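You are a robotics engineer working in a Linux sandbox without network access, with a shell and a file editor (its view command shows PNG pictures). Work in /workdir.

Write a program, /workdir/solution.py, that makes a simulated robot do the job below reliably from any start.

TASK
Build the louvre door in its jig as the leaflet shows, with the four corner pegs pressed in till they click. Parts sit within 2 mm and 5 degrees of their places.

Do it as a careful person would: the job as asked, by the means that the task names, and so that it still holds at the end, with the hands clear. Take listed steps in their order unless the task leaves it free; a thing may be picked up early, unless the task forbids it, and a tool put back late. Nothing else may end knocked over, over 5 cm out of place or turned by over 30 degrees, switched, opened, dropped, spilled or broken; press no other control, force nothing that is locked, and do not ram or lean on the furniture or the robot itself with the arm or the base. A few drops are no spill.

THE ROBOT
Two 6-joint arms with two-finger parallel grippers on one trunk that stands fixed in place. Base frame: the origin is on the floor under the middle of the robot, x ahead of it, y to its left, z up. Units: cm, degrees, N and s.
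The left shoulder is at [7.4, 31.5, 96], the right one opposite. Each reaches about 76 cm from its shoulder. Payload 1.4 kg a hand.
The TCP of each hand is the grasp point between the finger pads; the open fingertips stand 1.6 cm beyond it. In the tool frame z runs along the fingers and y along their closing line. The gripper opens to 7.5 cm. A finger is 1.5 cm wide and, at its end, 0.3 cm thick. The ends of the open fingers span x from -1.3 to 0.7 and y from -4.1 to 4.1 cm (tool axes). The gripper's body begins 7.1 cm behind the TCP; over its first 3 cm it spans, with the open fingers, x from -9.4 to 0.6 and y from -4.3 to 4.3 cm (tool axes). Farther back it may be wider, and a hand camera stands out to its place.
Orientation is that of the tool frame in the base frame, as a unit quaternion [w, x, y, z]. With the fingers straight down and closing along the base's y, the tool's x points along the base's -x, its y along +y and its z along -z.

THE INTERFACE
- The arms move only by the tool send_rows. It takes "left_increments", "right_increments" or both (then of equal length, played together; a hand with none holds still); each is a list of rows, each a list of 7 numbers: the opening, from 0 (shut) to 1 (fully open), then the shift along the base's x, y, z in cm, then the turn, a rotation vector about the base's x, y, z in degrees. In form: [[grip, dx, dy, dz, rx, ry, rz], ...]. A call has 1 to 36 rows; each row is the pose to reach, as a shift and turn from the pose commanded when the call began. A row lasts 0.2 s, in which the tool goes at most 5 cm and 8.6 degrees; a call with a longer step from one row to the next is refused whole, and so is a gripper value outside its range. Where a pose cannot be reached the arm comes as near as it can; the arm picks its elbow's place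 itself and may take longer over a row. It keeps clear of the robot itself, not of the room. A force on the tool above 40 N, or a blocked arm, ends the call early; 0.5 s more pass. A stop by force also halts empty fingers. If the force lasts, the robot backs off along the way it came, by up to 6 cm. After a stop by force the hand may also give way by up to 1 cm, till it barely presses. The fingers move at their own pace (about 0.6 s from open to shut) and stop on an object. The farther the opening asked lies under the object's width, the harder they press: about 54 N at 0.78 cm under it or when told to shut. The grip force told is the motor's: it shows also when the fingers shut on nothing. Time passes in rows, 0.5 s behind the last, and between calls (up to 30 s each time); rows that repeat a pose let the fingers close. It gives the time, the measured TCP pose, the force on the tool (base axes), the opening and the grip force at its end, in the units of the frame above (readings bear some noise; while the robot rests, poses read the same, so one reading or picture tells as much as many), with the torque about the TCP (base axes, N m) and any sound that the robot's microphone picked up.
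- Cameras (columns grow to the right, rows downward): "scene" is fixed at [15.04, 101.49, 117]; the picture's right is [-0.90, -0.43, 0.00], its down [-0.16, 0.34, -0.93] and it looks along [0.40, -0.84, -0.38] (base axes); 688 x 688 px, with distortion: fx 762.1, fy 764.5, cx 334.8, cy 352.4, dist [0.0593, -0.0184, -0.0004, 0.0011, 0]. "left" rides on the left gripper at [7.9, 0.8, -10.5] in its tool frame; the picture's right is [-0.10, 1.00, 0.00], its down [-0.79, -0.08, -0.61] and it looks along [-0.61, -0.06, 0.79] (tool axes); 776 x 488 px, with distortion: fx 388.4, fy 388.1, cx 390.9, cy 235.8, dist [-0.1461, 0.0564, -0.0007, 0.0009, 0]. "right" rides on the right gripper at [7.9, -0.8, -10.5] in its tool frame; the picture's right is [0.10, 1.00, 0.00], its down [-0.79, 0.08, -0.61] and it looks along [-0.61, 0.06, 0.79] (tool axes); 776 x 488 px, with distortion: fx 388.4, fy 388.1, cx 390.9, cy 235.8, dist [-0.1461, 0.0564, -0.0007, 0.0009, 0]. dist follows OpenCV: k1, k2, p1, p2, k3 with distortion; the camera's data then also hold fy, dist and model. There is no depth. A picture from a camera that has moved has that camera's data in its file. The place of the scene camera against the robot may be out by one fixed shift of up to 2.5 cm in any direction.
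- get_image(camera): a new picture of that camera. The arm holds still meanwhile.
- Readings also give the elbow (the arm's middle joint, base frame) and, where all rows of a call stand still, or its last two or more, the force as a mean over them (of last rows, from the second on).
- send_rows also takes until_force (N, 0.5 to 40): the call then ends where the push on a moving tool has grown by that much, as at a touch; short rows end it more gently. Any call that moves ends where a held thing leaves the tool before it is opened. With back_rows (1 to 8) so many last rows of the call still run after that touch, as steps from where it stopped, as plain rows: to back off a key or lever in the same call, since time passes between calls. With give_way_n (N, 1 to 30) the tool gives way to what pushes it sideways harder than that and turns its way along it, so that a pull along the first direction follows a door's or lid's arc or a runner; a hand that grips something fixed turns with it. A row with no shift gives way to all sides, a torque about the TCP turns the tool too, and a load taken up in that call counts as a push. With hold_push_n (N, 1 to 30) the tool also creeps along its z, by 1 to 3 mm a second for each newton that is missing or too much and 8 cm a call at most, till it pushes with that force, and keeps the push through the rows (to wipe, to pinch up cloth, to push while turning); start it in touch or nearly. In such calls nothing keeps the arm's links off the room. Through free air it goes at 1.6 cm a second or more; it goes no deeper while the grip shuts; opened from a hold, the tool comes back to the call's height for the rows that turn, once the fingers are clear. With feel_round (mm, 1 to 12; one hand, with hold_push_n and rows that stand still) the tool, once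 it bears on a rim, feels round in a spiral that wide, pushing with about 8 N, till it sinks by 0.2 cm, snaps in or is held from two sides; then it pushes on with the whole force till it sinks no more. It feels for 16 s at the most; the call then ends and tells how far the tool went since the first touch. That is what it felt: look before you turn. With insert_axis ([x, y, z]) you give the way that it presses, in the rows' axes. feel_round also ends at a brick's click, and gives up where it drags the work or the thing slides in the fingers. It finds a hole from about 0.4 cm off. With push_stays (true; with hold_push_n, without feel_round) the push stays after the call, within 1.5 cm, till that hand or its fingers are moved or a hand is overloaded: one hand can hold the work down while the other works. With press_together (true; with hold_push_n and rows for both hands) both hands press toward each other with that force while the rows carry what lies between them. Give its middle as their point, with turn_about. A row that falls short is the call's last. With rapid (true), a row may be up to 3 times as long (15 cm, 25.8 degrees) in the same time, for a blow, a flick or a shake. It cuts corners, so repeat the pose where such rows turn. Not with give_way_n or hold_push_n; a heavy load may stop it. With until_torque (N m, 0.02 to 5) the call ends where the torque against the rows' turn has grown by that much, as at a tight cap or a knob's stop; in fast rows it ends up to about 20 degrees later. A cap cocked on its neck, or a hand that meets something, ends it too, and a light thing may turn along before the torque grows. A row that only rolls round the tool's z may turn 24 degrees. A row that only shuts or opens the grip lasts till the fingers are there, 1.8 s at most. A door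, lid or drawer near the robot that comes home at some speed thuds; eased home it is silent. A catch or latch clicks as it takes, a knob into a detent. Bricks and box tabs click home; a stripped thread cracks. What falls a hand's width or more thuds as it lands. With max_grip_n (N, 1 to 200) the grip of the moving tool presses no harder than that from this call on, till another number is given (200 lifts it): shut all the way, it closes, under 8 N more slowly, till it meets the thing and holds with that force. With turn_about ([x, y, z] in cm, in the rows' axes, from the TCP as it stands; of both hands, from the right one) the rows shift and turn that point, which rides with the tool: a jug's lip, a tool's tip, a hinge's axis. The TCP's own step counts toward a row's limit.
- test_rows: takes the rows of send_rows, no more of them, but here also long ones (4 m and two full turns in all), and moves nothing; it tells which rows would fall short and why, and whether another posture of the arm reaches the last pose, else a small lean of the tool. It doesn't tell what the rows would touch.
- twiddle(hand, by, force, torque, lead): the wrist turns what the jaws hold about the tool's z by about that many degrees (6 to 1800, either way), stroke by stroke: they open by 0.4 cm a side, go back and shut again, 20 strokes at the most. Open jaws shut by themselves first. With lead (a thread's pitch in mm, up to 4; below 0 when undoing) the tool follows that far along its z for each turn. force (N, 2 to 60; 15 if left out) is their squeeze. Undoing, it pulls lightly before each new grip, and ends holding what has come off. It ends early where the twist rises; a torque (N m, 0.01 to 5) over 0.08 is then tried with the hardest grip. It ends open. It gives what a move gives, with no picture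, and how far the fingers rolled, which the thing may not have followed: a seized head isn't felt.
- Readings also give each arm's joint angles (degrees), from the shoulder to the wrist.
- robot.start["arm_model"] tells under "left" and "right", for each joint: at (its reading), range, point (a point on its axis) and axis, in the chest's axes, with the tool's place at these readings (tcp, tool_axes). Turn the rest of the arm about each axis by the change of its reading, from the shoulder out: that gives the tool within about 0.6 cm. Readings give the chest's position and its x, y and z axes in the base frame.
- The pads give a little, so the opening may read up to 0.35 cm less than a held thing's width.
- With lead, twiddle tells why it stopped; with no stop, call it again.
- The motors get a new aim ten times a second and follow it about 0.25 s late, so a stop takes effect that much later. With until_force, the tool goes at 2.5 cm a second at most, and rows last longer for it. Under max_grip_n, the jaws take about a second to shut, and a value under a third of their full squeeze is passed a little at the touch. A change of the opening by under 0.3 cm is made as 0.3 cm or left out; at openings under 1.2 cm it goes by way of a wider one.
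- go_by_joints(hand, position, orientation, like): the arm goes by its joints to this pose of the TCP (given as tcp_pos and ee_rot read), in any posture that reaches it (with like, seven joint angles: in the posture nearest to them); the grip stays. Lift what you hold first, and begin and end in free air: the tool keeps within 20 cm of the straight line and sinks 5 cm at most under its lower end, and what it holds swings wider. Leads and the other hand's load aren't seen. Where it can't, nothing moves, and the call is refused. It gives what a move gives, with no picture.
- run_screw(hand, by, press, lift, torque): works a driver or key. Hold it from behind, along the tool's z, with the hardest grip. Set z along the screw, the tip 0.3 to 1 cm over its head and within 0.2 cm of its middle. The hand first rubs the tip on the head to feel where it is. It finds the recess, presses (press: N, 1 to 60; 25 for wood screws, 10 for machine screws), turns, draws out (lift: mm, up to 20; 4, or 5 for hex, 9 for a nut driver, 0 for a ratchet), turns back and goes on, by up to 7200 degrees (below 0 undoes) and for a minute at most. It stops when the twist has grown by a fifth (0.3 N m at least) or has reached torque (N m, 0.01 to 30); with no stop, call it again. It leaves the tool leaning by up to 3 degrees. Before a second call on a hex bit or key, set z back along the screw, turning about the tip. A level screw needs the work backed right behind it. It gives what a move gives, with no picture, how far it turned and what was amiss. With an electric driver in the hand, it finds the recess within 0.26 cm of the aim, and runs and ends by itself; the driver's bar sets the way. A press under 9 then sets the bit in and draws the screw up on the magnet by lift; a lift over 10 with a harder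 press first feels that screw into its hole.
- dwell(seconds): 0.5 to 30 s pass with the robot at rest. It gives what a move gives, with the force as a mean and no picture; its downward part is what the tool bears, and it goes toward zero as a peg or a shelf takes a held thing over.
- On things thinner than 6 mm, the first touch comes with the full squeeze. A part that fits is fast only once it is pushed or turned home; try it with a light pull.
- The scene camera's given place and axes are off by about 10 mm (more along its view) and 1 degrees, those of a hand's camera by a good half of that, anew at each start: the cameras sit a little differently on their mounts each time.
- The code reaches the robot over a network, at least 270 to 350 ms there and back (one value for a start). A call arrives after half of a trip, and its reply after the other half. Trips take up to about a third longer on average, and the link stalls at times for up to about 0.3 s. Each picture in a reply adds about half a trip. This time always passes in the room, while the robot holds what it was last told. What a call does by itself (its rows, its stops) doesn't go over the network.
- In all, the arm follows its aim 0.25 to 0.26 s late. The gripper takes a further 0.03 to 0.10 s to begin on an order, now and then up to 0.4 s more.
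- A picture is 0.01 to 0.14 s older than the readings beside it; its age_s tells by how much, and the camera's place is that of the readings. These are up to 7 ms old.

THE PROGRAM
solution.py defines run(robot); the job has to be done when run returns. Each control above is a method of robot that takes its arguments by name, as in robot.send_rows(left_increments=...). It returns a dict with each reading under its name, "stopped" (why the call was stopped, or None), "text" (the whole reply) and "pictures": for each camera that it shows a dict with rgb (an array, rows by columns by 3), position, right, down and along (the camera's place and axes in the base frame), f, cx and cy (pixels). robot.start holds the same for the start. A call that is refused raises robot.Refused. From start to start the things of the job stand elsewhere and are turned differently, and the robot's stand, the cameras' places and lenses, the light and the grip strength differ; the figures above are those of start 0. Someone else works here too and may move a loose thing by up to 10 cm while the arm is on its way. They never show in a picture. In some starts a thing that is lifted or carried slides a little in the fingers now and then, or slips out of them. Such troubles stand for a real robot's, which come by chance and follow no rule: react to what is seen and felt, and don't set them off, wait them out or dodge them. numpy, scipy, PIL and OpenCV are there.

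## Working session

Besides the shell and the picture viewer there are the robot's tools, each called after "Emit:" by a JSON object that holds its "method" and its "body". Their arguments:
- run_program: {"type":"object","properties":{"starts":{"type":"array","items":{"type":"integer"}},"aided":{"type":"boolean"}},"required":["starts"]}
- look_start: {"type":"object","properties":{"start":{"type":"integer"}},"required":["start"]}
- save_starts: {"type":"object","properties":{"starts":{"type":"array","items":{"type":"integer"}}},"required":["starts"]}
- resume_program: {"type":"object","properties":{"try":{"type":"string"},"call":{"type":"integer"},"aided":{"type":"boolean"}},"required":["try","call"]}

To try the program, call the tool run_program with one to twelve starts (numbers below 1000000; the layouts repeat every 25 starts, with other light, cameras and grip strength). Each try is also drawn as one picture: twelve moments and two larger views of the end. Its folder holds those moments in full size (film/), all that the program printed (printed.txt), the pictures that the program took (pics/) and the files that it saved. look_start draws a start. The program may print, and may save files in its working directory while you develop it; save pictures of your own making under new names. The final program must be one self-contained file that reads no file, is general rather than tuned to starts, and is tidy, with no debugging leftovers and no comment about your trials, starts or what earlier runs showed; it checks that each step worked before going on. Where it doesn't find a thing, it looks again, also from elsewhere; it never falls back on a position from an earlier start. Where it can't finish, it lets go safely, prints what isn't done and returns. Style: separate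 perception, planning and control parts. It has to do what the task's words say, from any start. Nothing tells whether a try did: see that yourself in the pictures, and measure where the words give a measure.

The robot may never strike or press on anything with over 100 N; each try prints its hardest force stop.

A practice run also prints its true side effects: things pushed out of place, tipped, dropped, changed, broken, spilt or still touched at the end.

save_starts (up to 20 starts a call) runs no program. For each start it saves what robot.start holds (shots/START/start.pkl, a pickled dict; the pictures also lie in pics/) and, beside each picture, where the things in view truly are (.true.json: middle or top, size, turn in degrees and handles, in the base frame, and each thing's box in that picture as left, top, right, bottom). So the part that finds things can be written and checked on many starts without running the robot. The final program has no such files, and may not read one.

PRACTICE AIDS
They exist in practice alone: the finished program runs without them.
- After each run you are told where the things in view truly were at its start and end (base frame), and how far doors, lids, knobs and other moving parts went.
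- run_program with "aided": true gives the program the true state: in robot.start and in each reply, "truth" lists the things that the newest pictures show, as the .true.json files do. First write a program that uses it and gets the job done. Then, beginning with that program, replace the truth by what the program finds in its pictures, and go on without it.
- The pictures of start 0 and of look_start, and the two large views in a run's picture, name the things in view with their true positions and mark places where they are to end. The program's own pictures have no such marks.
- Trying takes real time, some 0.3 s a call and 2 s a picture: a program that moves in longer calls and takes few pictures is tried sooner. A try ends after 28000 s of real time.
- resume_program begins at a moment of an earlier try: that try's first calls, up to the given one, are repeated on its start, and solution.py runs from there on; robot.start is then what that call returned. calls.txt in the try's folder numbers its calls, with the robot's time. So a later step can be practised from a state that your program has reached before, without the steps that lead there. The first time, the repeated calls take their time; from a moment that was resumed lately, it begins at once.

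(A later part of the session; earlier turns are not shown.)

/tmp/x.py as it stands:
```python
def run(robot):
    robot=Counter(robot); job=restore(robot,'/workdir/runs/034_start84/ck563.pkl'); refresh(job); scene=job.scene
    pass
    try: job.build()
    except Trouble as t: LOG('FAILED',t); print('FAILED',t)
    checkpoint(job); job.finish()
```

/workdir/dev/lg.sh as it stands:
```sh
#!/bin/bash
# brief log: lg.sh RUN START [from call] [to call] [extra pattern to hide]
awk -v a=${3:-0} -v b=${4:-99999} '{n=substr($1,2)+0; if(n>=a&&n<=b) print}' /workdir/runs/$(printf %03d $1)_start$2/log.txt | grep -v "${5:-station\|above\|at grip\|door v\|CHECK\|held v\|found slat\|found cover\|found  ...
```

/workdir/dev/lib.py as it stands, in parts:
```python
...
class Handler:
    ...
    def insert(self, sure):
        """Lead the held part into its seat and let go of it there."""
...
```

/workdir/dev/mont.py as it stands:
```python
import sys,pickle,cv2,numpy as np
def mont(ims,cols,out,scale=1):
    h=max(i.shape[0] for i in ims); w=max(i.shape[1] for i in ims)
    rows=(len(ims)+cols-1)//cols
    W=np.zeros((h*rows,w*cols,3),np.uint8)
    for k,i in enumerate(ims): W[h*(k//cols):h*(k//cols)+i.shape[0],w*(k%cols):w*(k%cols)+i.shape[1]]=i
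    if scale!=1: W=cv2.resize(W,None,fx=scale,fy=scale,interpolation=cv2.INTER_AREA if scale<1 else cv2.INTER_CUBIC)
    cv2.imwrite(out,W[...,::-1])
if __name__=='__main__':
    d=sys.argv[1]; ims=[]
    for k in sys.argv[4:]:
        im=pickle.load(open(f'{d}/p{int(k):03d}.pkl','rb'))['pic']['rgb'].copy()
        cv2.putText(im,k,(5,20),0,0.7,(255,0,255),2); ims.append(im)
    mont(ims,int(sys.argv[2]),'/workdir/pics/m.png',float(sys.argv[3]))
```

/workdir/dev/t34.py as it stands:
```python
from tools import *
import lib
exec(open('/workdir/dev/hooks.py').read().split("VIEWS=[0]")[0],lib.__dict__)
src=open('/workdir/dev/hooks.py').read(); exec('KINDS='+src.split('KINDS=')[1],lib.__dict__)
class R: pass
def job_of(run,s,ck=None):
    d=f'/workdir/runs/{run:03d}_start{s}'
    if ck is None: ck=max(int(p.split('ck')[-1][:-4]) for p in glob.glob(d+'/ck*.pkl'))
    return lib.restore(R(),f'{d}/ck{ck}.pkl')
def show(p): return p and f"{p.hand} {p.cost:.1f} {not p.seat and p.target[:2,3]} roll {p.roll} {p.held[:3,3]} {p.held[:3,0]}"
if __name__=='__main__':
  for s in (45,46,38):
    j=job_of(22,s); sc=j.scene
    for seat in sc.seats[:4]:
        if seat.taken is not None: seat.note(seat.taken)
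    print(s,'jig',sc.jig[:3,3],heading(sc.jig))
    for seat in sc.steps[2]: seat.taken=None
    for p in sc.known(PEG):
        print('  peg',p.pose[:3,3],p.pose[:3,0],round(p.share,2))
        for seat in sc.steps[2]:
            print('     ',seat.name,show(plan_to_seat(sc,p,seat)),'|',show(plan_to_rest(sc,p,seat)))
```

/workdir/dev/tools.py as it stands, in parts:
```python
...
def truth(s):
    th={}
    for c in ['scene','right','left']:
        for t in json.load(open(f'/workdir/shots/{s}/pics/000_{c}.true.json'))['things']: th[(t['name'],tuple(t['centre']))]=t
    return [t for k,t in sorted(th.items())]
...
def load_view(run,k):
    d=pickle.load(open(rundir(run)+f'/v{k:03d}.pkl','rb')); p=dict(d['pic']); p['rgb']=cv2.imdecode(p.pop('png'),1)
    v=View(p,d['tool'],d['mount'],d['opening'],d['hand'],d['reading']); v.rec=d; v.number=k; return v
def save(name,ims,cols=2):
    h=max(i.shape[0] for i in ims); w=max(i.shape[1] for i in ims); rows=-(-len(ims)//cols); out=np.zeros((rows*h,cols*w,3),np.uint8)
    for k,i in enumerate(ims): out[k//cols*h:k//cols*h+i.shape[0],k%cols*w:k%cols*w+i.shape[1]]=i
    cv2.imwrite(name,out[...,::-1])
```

View /workdir/runs/035_start84/film.png

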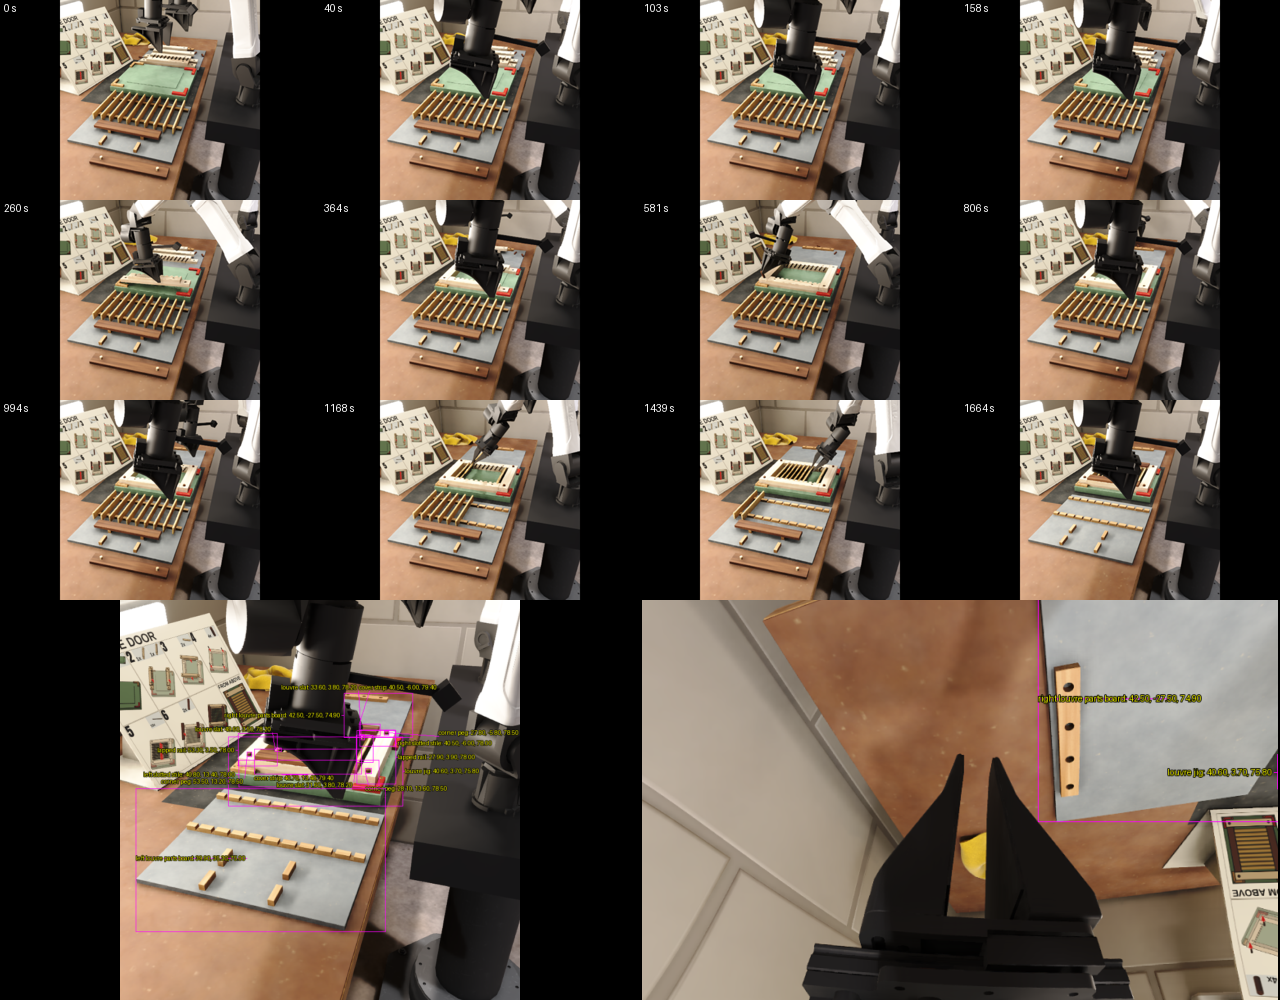

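```bash
cd /workdir && dev/lg.sh 35 84 668 708 'XXX' | cut -c1-130; cd dev; python3 - <<'EOF'
from t34 import *
ims=[]
for k in (26,27,29):
    v=load_view((35,84),k); ims.append(cv2.resize(v.rgb[:,250:530],None,fx=2,fy=2,interpolation=cv2.INTER_CUBIC))
save('/tmp/a.png',ims,3)
EOF
```

```text
[670] door v23 n=550 s=0.88 [-0. -0.08 -0. -0.02 0.11 0.07]
[670] in seat [(89, 0.87), (84, 0.98)]
[670] RESULT slat 3 v23 (89, 0.87, ([-0.09, -0.01, 0.11, -0.39, 0.25, -0.05]), (0.14))
[670] CHECKPOINT
[670] == slat 4 left cost 0.4 to seat [39.4 29.58 76.47] roll 0 held [-3. 0. 1.5] [-1. 0. -0.09]
[673] either 132 0.86 132 0.86 gain 0 [ 0.1 0.14 0.05 0.24 -0.11 0.23]
[673] part v24 132 0.86 [ 0.1 0.14 0.04 0.25 -0.14 0.23]
[676] at grip [ 0.12 -0.08 -0.09 -0.36 -0.07 -0.12]
[683] either 41 0.59 60 0.79 gain 27 [-0.43 0.02 0.07 0.05 4.26 -0.2 ]
[683] held v26 n=60 s=0.79 [-0.43 0.02 0.07 0.05 4.26 -0.2 ] SLID
[683] door v26 n=431 s=0.82 [-0.01 0.04 0.01 -0.06 0.13 -0.05]
[686] above [-0.09 0.2 4.51 0.11 6.92 -0.62]
[687] station [-0.07 0.38 3.04 0.18 6.6 -0.47]
[688] station [ 0.02 0.04 2.6 -0.26 8.4 -0.45]
[689] station [ 0.72 -0.13 1.69 -0.11 1.8 -0.38]
[690] station [ 0.56 -0.1 0.96 -0.03 -0.04 -0.42]
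[691] station [ 0.59 -0.16 0.19 -0.14 -1.07 -0.4 ]
[692] strained v27 n=279 s=0.85 [ 0.08 0.09 -0.11 0.04 -0.15 0.19]
[692] DEPTH slat 4 0.45 0.54
[698] either 54 0.75 64 0.89 gain 16 [ 0.39 -0.01 0.07 -0.32 -3.72 0.31]
[698] held v29 n=54 s=0.75 [ 0.4 -0.01 0.01 -0.29 -0.69 0.2 ] 
[707] laid v30 (142, 0.93, ([-0.1 , 0.09, 0. , -0.5 , -0.05, -0.32]))
[707] found slat [39.17 29.59 76.52] yaw 89 tilt 1 share 0.92
[707] TROUBLE the slat 4 does not go in
[707] == slat 4 left cost 0.4 to seat [39.17 29.59 76.52] roll 0 held [-3. 0. 1.5] [-1. 0. -0.09]
```

View /tmp/a.png

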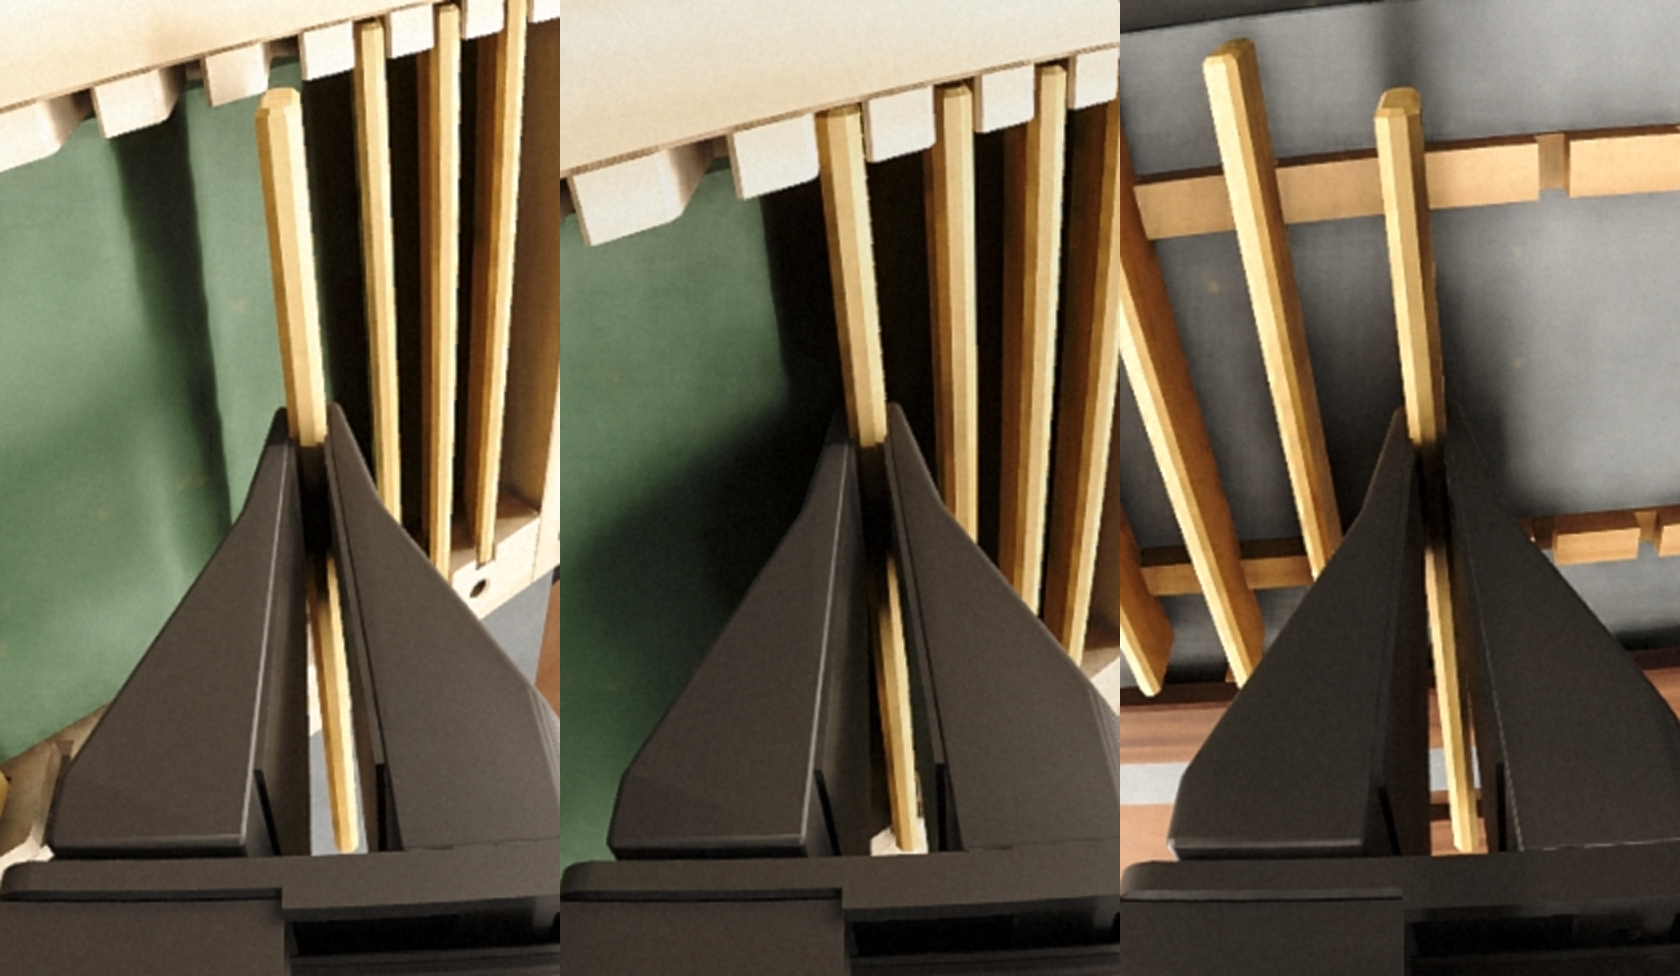

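```bash
cd /workdir && python3 - <<'EOF'
import sys; sys.path.insert(0,'dev')
from tools import *
for t in truth(0):
    if 'slat' not in t['name']: print(t['name'],t['centre'],t['size'],t['yaw'],t['foot_top_z'])
print([t['centre'][:2] for t in truth(0) if 'slat' in t['name']])
for t in truth(9):
    if 'board' in t['name']: print(t)
EOF
dev/lg.sh 34 75 0 999 'either\|haul\|door v\|found slat' | head -30; cat dev/t52.py | head -30
```

```text
cover strip [50.2, 60.4, 76.0] [3.4, 21.6, 1.9] -88.0 [75.1, 77.0]
cover strip [50.4, 54.6, 76.0] [3.4, 21.6, 1.9] -88.0 [75.1, 77.0]
lapped rail [52.5, -24.9, 76.3] [23.0, 3.6, 2.8] 0.0 [74.9, 77.7]
lapped rail [52.5, -18.5, 76.3] [23.0, 3.6, 2.8] 0.0 [74.9, 77.7]
left slotted stile [52.5, -5.5, 76.3] [3.6, 29.0, 2.8] -90.0 [74.9, 77.7]
louvre jig [48.6, 13.2, 75.8] [26.6, 32.2, 3.6] 93.0 [74.0, 77.6]
right slotted stile [52.5, -11.9, 76.3] [3.6, 29.0, 2.8] -90.0 [74.9, 77.7]
[[36.8, 42.2], [39.9, 42.3], [43.0, 42.5], [46.1, 42.6], [49.2, 42.7], [52.3, 42.8], [55.4, 42.9], [58.5, 43.0], [61.6, 43.1]]
[6] find jig [(225, 0.76, [48.4, 11.7]), (77, 0.39, [48.0, -15.7]), (46, 0.42, [49.7, -31.9])]
[44] found left stile [52.9 -4.52 76.33] yaw 1 tilt 1 share 0.91
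[44] found right stile [ 53.05 -10.89 76.38] yaw 1 tilt 0 share 0.95
[44] found rail [ 53.18 -17.51 76.32] yaw 1 tilt 0 share 0.95
[44] found rail [ 53.33 -23.89 76.34] yaw 1 tilt 1 share 0.94
[44] found tray [ 53.44 -29.13 75.45] yaw 1 tilt 0 share 0.99
[53] found cover strip [48.98 61.9 76.64] yaw 3 tilt 1 share 0.78
[53] found cover strip [49.39 56.07 76.61] yaw 3 tilt 1 share 0.76
[53] CHECKPOINT
[53] jig [48.52 14.36] -176.1 miss 5.9
[72] find jig [(214, 0.87, [42.6, 15.4]), (44, 0.38, [40.1, 36.2]), (117, 0.48, [51.7, -13.1]), (214, 0.87, [42.6, 15.4])]
[72] jig [42.64 15.39] -173.6 miss 1.9
[91] find jig [(210, 0.86, [43.0, 14.2]), (32, 0.27, [16.4, 9.8]), (111, 0.45, [51.5, -13.3]), (210, 0.86, [43.0, 14.2])]
[91] jig [42.99 14.22] -177.0 miss 0.7
[108] found left stile [52.88 -4.49 76.32] yaw 1 tilt 1 share 0.92
[108] TROUBLE there is no left stile in reach
[124] found left stile [52.85 -4.51 76.32] yaw 1 tilt 1 share 0.92
[124] TROUBLE there is no left stile in reach
[140] found left stile [52.87 -4.5 76.32] yaw 1 tilt 1 share 0.92
[140] TROUBLE there is no left stile in reach
[156] found left stile [52.88 -4.5 76.33] yaw 1 tilt 1 share 0.91
[156] TROUBLE there is no left stile in reach
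[172] found left stile [52.87 -4.48 76.31] yaw 1 tilt 1 share 0.91
[172] TROUBLE there is no left stile in reach
[188] found left stile [52.89 -4.51 76.33] yaw 1 tilt 1 share 0.91
[188] TROUBLE there is no left stile in reach
[188] FAILED there is no left stile in reach
[188] CHECKPOINT
from t34 import *
def show(p): return p and f"{p.hand} {p.cost:.1f} seat {bool(p.seat)} target {p.target is not None} {p.held[:3,3]} {p.held[:3,0]}"
j=job_of(29,76,974); sc=j.scene; lib.refresh(j)
p=sc.known(STRIP)[0]
def go(seat):
    t=time.time(); pl=plan_next(sc,seat); print(show(pl),round(time.time()-t,1))
    if pl and pl.target is None:
        q=plan_hand_over(sc,pl,seat); print('   ',show(q),q.part.pose[:3,3],q.part.pose[:3,0],(q.part.pose@inverse(pl.held))[:3,2],(q.part.pose@inverse(q.held))[:3,2], spare_place(sc,q)[:3,3])
go(sc.steps[4][1])
for yaw in (0,40,90):
    p.pose=shift(40,60,74.42)@turn(z=yaw)@turn(x=180); go(sc.steps[4][1])
sc.parts.remove(p); sc.steps[3][9].taken=None; sc.steps[4][0].taken=None
p=Part(SLAT,None,None); sc.parts.append(p)
for x,y,yaw in ((40,60,0),(40,35,90),(42,-10,30),(42,14,80)):
    p.pose=shift(x,y,75.2 if y!=14 else 79.8)@turn(z=yaw)@turn(x=90); go(sc.steps[3][9])
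```

View /workdir/start0/pics/000_scene.png

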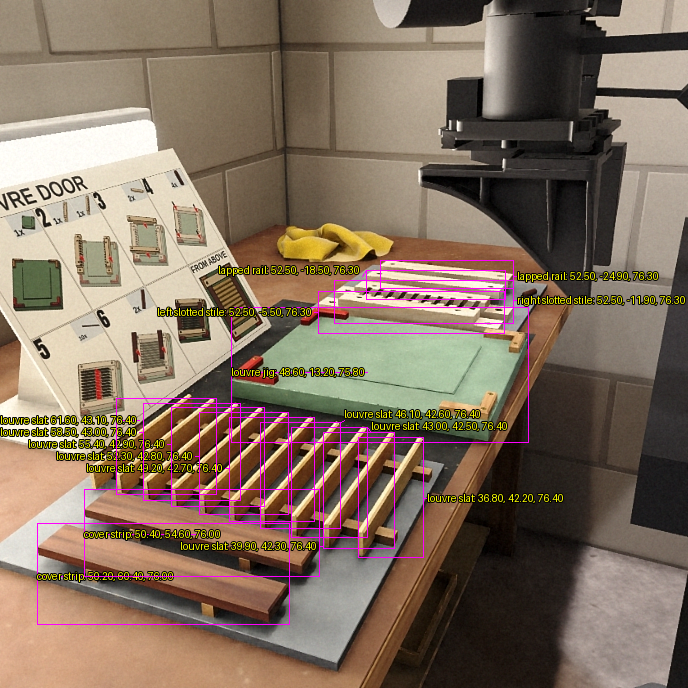

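```bash
cd /workdir && wc -l src/*.py && ls dev | head -100 && cat dev/build.sh && cat dev/hooks.py && cat dev/x8.py && cat dev/res.sh
```

```text
   144 src/a_geometry.py
   211 src/b_shapes.py
   143 src/c_arm.py
   282 src/d_perception.py
   203 src/e_parts.py
   241 src/e_scene.py
   403 src/f_planning.py
   174 src/h_control.py
   151 src/i_scout.py
   233 src/j_handler.py
   148 src/k_job.py
  2333 total
a1.py
base0.py
build.sh
chk.py
ed.py
eng0.py
err.pkl
hooks.py
j.pkl
kin0.py
lg.sh
lib.py
mont.py
rep.py
res.sh
s.pkl
shp.py
sl.py
t1.py
t10.py
t11.py
t12.py
t13.py
t14.py
t15.py
t16.py
t17.py
t18.py
t19.py
t2.py
t20.py
t21.py
t22.py
t23.py
t24.py
t25.py
t26.py
t27.py
t28.py
t29.py
t3.py
t30.py
t31.py
t32.py
t33.py
t34.py
t35.py
t36.py
t37.py
t38.py
t39.py
t4.py
t40.py
t41.py
t42.py
t43.py
t44.py
t45.py
t46.py
t47.py
t48.py
t49.py
t5.py
t50.py
t51.py
t52.py
t53.py
t54.py
t6.py
t7.py
t8.py
t9.py
tools.py
v4.pkl
x1.py
x11.py
x12.py
x13.py
x2.py
x3.py
x4.py
x5.py
x6.py
x7.py
x8.py
x9.py
#!/bin/bash
# usage: build.sh [extra files appended]
cd /workdir; (cat src/[a-z]_*.py; echo 'def LOG(*a): pass') > dev/lib.py; cat dev/lib.py "$@" > solution.py


# ---- development hooks
import pickle, time
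np.set_printoptions(precision=2, suppress=True, linewidth=200)
class Counter:
    def __init__(s, robot): s._r=robot; s.n=0; s.t=0
    def __getattr__(s, k):
        f=getattr(s._r,k)
        if k in('start','Refused'): return f
        def g(**kw):
            s.n+=1; r=f(**kw); s.t=r.get('time',s.t)
            if r.get('stopped'): LOG('   STOP',s.n,r['stopped'][:150])
            for key in r:
                if 'heard' in key or 'reach' in key: LOG('   NOTE',s.n,key,r[key])
            return r
        return g
VIEWS=[0]; LOADS=[None]
_look=Arm.look
def look(self):
    v=_look(self); v.number=VIEWS[0]; VIEWS[0]+=1
    d={k:x for k,x in v.picture.items() if k!='rgb'}
    d['png']=cv2.imencode('.png',v.rgb)[1]
    pickle.dump(dict(pic=d,tool=v.tool,mount=v.mount,opening=self.width,hand=v.hand,reading=v.reading,call=self.robot.n,load=LOADS[0] and LOADS[0].load and LOADS[0].load.held,cal=(self.calibration.state.copy(),self.calibration.cov.copy())),open(f'v{v.number:03d}.pkl','wb'))
    return v
Arm.look=look
LOGF=open('log.txt','w'); ROBOT=[None]
def LOG(*a): print(f'[{ROBOT[0].n}]',*a,file=LOGF,flush=True)
_ci=Counter.__init__
def ci(s,robot): _ci(s,robot); ROBOT[0]=s
Counter.__init__=ci
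KINDS={k.name:k for k in (LEFT_STILE,RIGHT_STILE,RAIL,PEG,SLAT,STRIP,TRAY)}
class _P(pickle.Pickler):
    def persistent_id(s,o):
        if isinstance(o,Kind): return ('kind',o.name)
        if isinstance(o,Counter): return ('robot',)
        if isinstance(o,type) and o.__name__ in globals() and globals()[o.__name__] is o and o.__module__==Job.__module__: return ('cls',o.__name__)
        if isinstance(o,dict) and 'pictures' in o and 'text' in o: return ('reply',)
        if isinstance(o,list) and any(o is v for v in LEAD_IN.values()): return ('lead',[k for k,v in LEAD_IN.items() if v is o][0])
    def reducer_override(s,o):
        if type(o).__module__==Job.__module__ and not isinstance(o,type) and hasattr(o,'__dict__') and not callable(o): return (object.__new__,(type(o),),o.__dict__)
        return NotImplemented
def checkpoint(job):
    LOADS[0]=job.scene
    _P(open(f'ck{ROBOT[0].n}.pkl','wb')).dump(job); LOG('CHECKPOINT')
def restore(robot,path):
    class U(pickle.Unpickler):
        def persistent_load(s,i): return {'kind':lambda:KINDS[i[1]],'robot':lambda:robot,'cls':lambda:globals()[i[1]],'reply':lambda:None,'lead':lambda:LEAD_IN[i[1]]}[i[0]]()
    job=U(open(path,'rb')).load(); robot.n=int(path.split('ck')[-1][:-4]); return job
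def refresh(job):
    sc=job.scene; old={s.name:s for s in sc.seats}; sc.steps=leaflet_steps()
    for new in sc.seats:
        o=old[new.name]; new.taken,new.done,new.presses=o.taken,o.done,getattr(o,'presses',0)
    sc.failed_grips=[]
    if not hasattr(sc,'vacated'): sc.vacated={LEFT_STILE:shift(job.scout.first_jig[0,3],job.scout.first_jig[1,3]-19.5,76.3)}
    for p in sc.parts: p.sought=False
def run(robot):
    robot=Counter(robot); job=Job(robot)
    try: job.build()
    except Trouble as t: LOG('FAILED',t); print('FAILED',t)
    checkpoint(job); job.finish()
#!/bin/bash
# res.sh RUN START CALL [python code run on job before going on]
cd /workdir
cat > /tmp/x.py <<EOT
def run(robot):
    robot=Counter(robot); job=restore(robot,'/workdir/runs/$(printf %03d $1)_start$2/ck$3.pkl'); refresh(job); scene=job.scene
    $4
    try: job.build()
    except Trouble as t: LOG('FAILED',t); print('FAILED',t)
    checkpoint(job); job.finish()
EOT
dev/build.sh dev/hooks.py /tmp/x.py
```

```bash
cd /workdir && cat src/k_job.py
```

```text
# ======================================================================================
# The job
# ======================================================================================

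class Job:
    def __init__(self, robot):
        self.rig = Rig(robot)
        self.scene, self.scout = self.rig.scene, Scout(self.rig)
        self.handler = Handler(self.rig, self.scout)

    def keep_jig_in_reach(self, seat):
        goal = working_place(self.scene, self.scout.first_jig, seat)
        if jig_miss(self.scene.jig, goal) > 1.6:
            self.handler.shift_jig(goal)

    def fetch(self, seat):
        """Take up a part for this seat."""
        plan = plan_next(self.scene, seat)
        if plan is None:
            self.scout.survey_anew(seat.kind)
            plan = plan_next(self.scene, seat)
        if plan is None:
            raise Trouble(f"there is no {seat.kind.name} in reach")
        LOG("==", seat.name, plan.hand, "cost", round(plan.cost, 1), "to seat" if plan.seat else "to hand" if plan.target is None else "to rest", plan.part.pose[:3, 3], "roll", plan.roll, "held", plan.held[:3, 3], plan.held[:3, 0])  # dev
        self.handler.pick(plan)

    def looks_at(self, seat, view):
        """This picture, if any, and then more of them from round the seat; a slat must not be seen edge-on."""
        hand = view.hand if view else HANDS[int((self.scene.jig @ seat.pose)[1, 3] < 0)]
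        yield from [view] if view and seat.kind is not SLAT else []
        for yaw, pitch in ((-65, -8), (-110, 0), (-40, -15)) if seat.kind is SLAT else ((-40, 15), (-85, 15), (0, 15)):
            yield self.rig.look_at(hand, (self.scene.jig @ seat.pose)[:3, 3], 20 if seat.kind is PEG else 26, yaw * SIDE[hand], pitch)

    def inspect(self, seat, first_view=None):
        """See how the part in this seat sits; one that has gone astray counts as loose again."""
        scene, kind, amiss = self.scene, seat.kind, []
        for view in self.looks_at(seat, first_view):
            jig = scene.sight_jig(view) if view is first_view else self.scout.sight_jig(view)
            fit = None if jig is None else scene.sight_in_seat(view, jig, seat)
            LOG(f"  RESULT {seat.name} v{view.number}", fit and (fit.count, round(fit.share, 2), to_twist(inverse(seat.turned_like(seat.nominal, fit.pose)) @ fit.pose), round(seat.height_of(fit.pose), 2)))  # dev
            if fit and seat.height_of(fit.pose) < 0.25:
                return seat.note(fit.pose)
            amiss += [fit] if fit else []
            if len(amiss) > 1 and amiss[0].share + amiss[1].share > 1.4:
                break
        seat.taken, seat.presses = None, 0
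        if not amiss:
            raise Lost(kind, (scene.jig @ seat.pose)[:3, 3])
        fit = max(amiss, key=lambda fit: fit.merit)
        scene.add(Part(kind, scene.jig @ fit.pose, fit.cov))
        raise Trouble(f"the {seat.name} does not sit right")

    def advance(self, seat, sure):
        """Do the next thing that this seat needs."""
        self.keep_jig_in_reach(seat)
        if seat.taken is None:
            if self.scene.load is None:
                self.fetch(seat)
            if self.scene.load.target is None:
                self.handler.hand_over(seat)
            elif self.scene.load.seat is None:
                self.handler.relay(sure)
            else:
                self.inspect(seat, self.handler.insert(sure))
                seat.done = seat.kind is not PEG
        elif seat.kind is PEG:
            view, clicked = self.handler.press(seat.taken[:3, 3] + (0, 0, PegShape.HALF))
            seat.presses += 1
            self.inspect(seat, view)
            seat.done = clicked or seat.presses > 1 and seat.taken[2, 3] < 2.2
        else:
            self.inspect(seat)
            seat.done = True

    def fill(self, seat):
        """Work on this seat till its part is home; what goes wrong is cleared up and tried anew."""
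        troubles = 0
        for _ in range(20):
            if seat.done:
                return
            try:
                try:
                    self.advance(seat, sure=troubles > 0)
                except Trouble:
                    if self.scene.load:
                        self.handler.check_load()
                    raise
            except Lost as lost:
                LOG("LOST", lost, lost.near)  # dev
                self.scout.search(lost.kind, lost.near)
            except Trouble as trouble:
                LOG("TROUBLE", trouble)  # dev
                troubles += 1
                if troubles > 5:
                    raise
        raise Trouble(f"the {seat.name} is not in")

    def review(self, step):
        """Look over the parts of a step once more; those that this picture does not bear out count as not done."""
        scene = self.scene
        hand = min(self.rig.busy, default="left")
        view = self.rig.look_at(hand, scene.jig[:3, 3] - (2, 0, 0), 32, -20 * SIDE[hand], 10)
        jig = scene.sight_jig(view)
        for seat in step:
            fit = None if jig is None else scene.sight_in_seat(view, jig, seat)
            LOG(f"  review {seat.name} v{view.number}", fit and (fit.count, round(fit.share, 2), round(seat.height_of(fit.pose), 2)))  # dev
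            seat.done = fit is not None and seat.height_of(fit.pose) < 0.3

    def build(self):
        if self.scout.first_jig is None:  # dev
            self.scout.calibrate()
            for hand in ("right", "left"):
                self.scout.survey(hand)
        for step in self.scene.steps:
            if all(seat.done for seat in step) and step is not self.scene.steps[-1]: continue  # dev
            for seat in step:
                if not seat.done: checkpoint(self)  # dev
                self.fill(seat)
            if step[0].kind is not PEG:
                self.review(step)
                for seat in step:
                    self.fill(seat)

    def finish(self):
        """Put down what is still held, and take the hands away."""
        with contextlib.suppress(Trouble):
            if self.scene.load:
                self.handler.put_back()
        with contextlib.suppress(Trouble):
            if self.scene.load:
                self.handler.lay_down(spare_place(self.scene, self.scene.load))
        for hand in HANDS:
            with contextlib.suppress(Trouble):
                self.rig.park(hand)


def run(robot):
    job = Job(robot)
    try:
        job.build()
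    except Trouble as trouble:
        print(f"Stopped: {trouble}.")
    finally:
        job.finish()
    undone = [seat.name for seat in job.scene.seats if not seat.done]
    print("Not done: " + ", ".join(undone) if undone else "The louvre door is built.")
```

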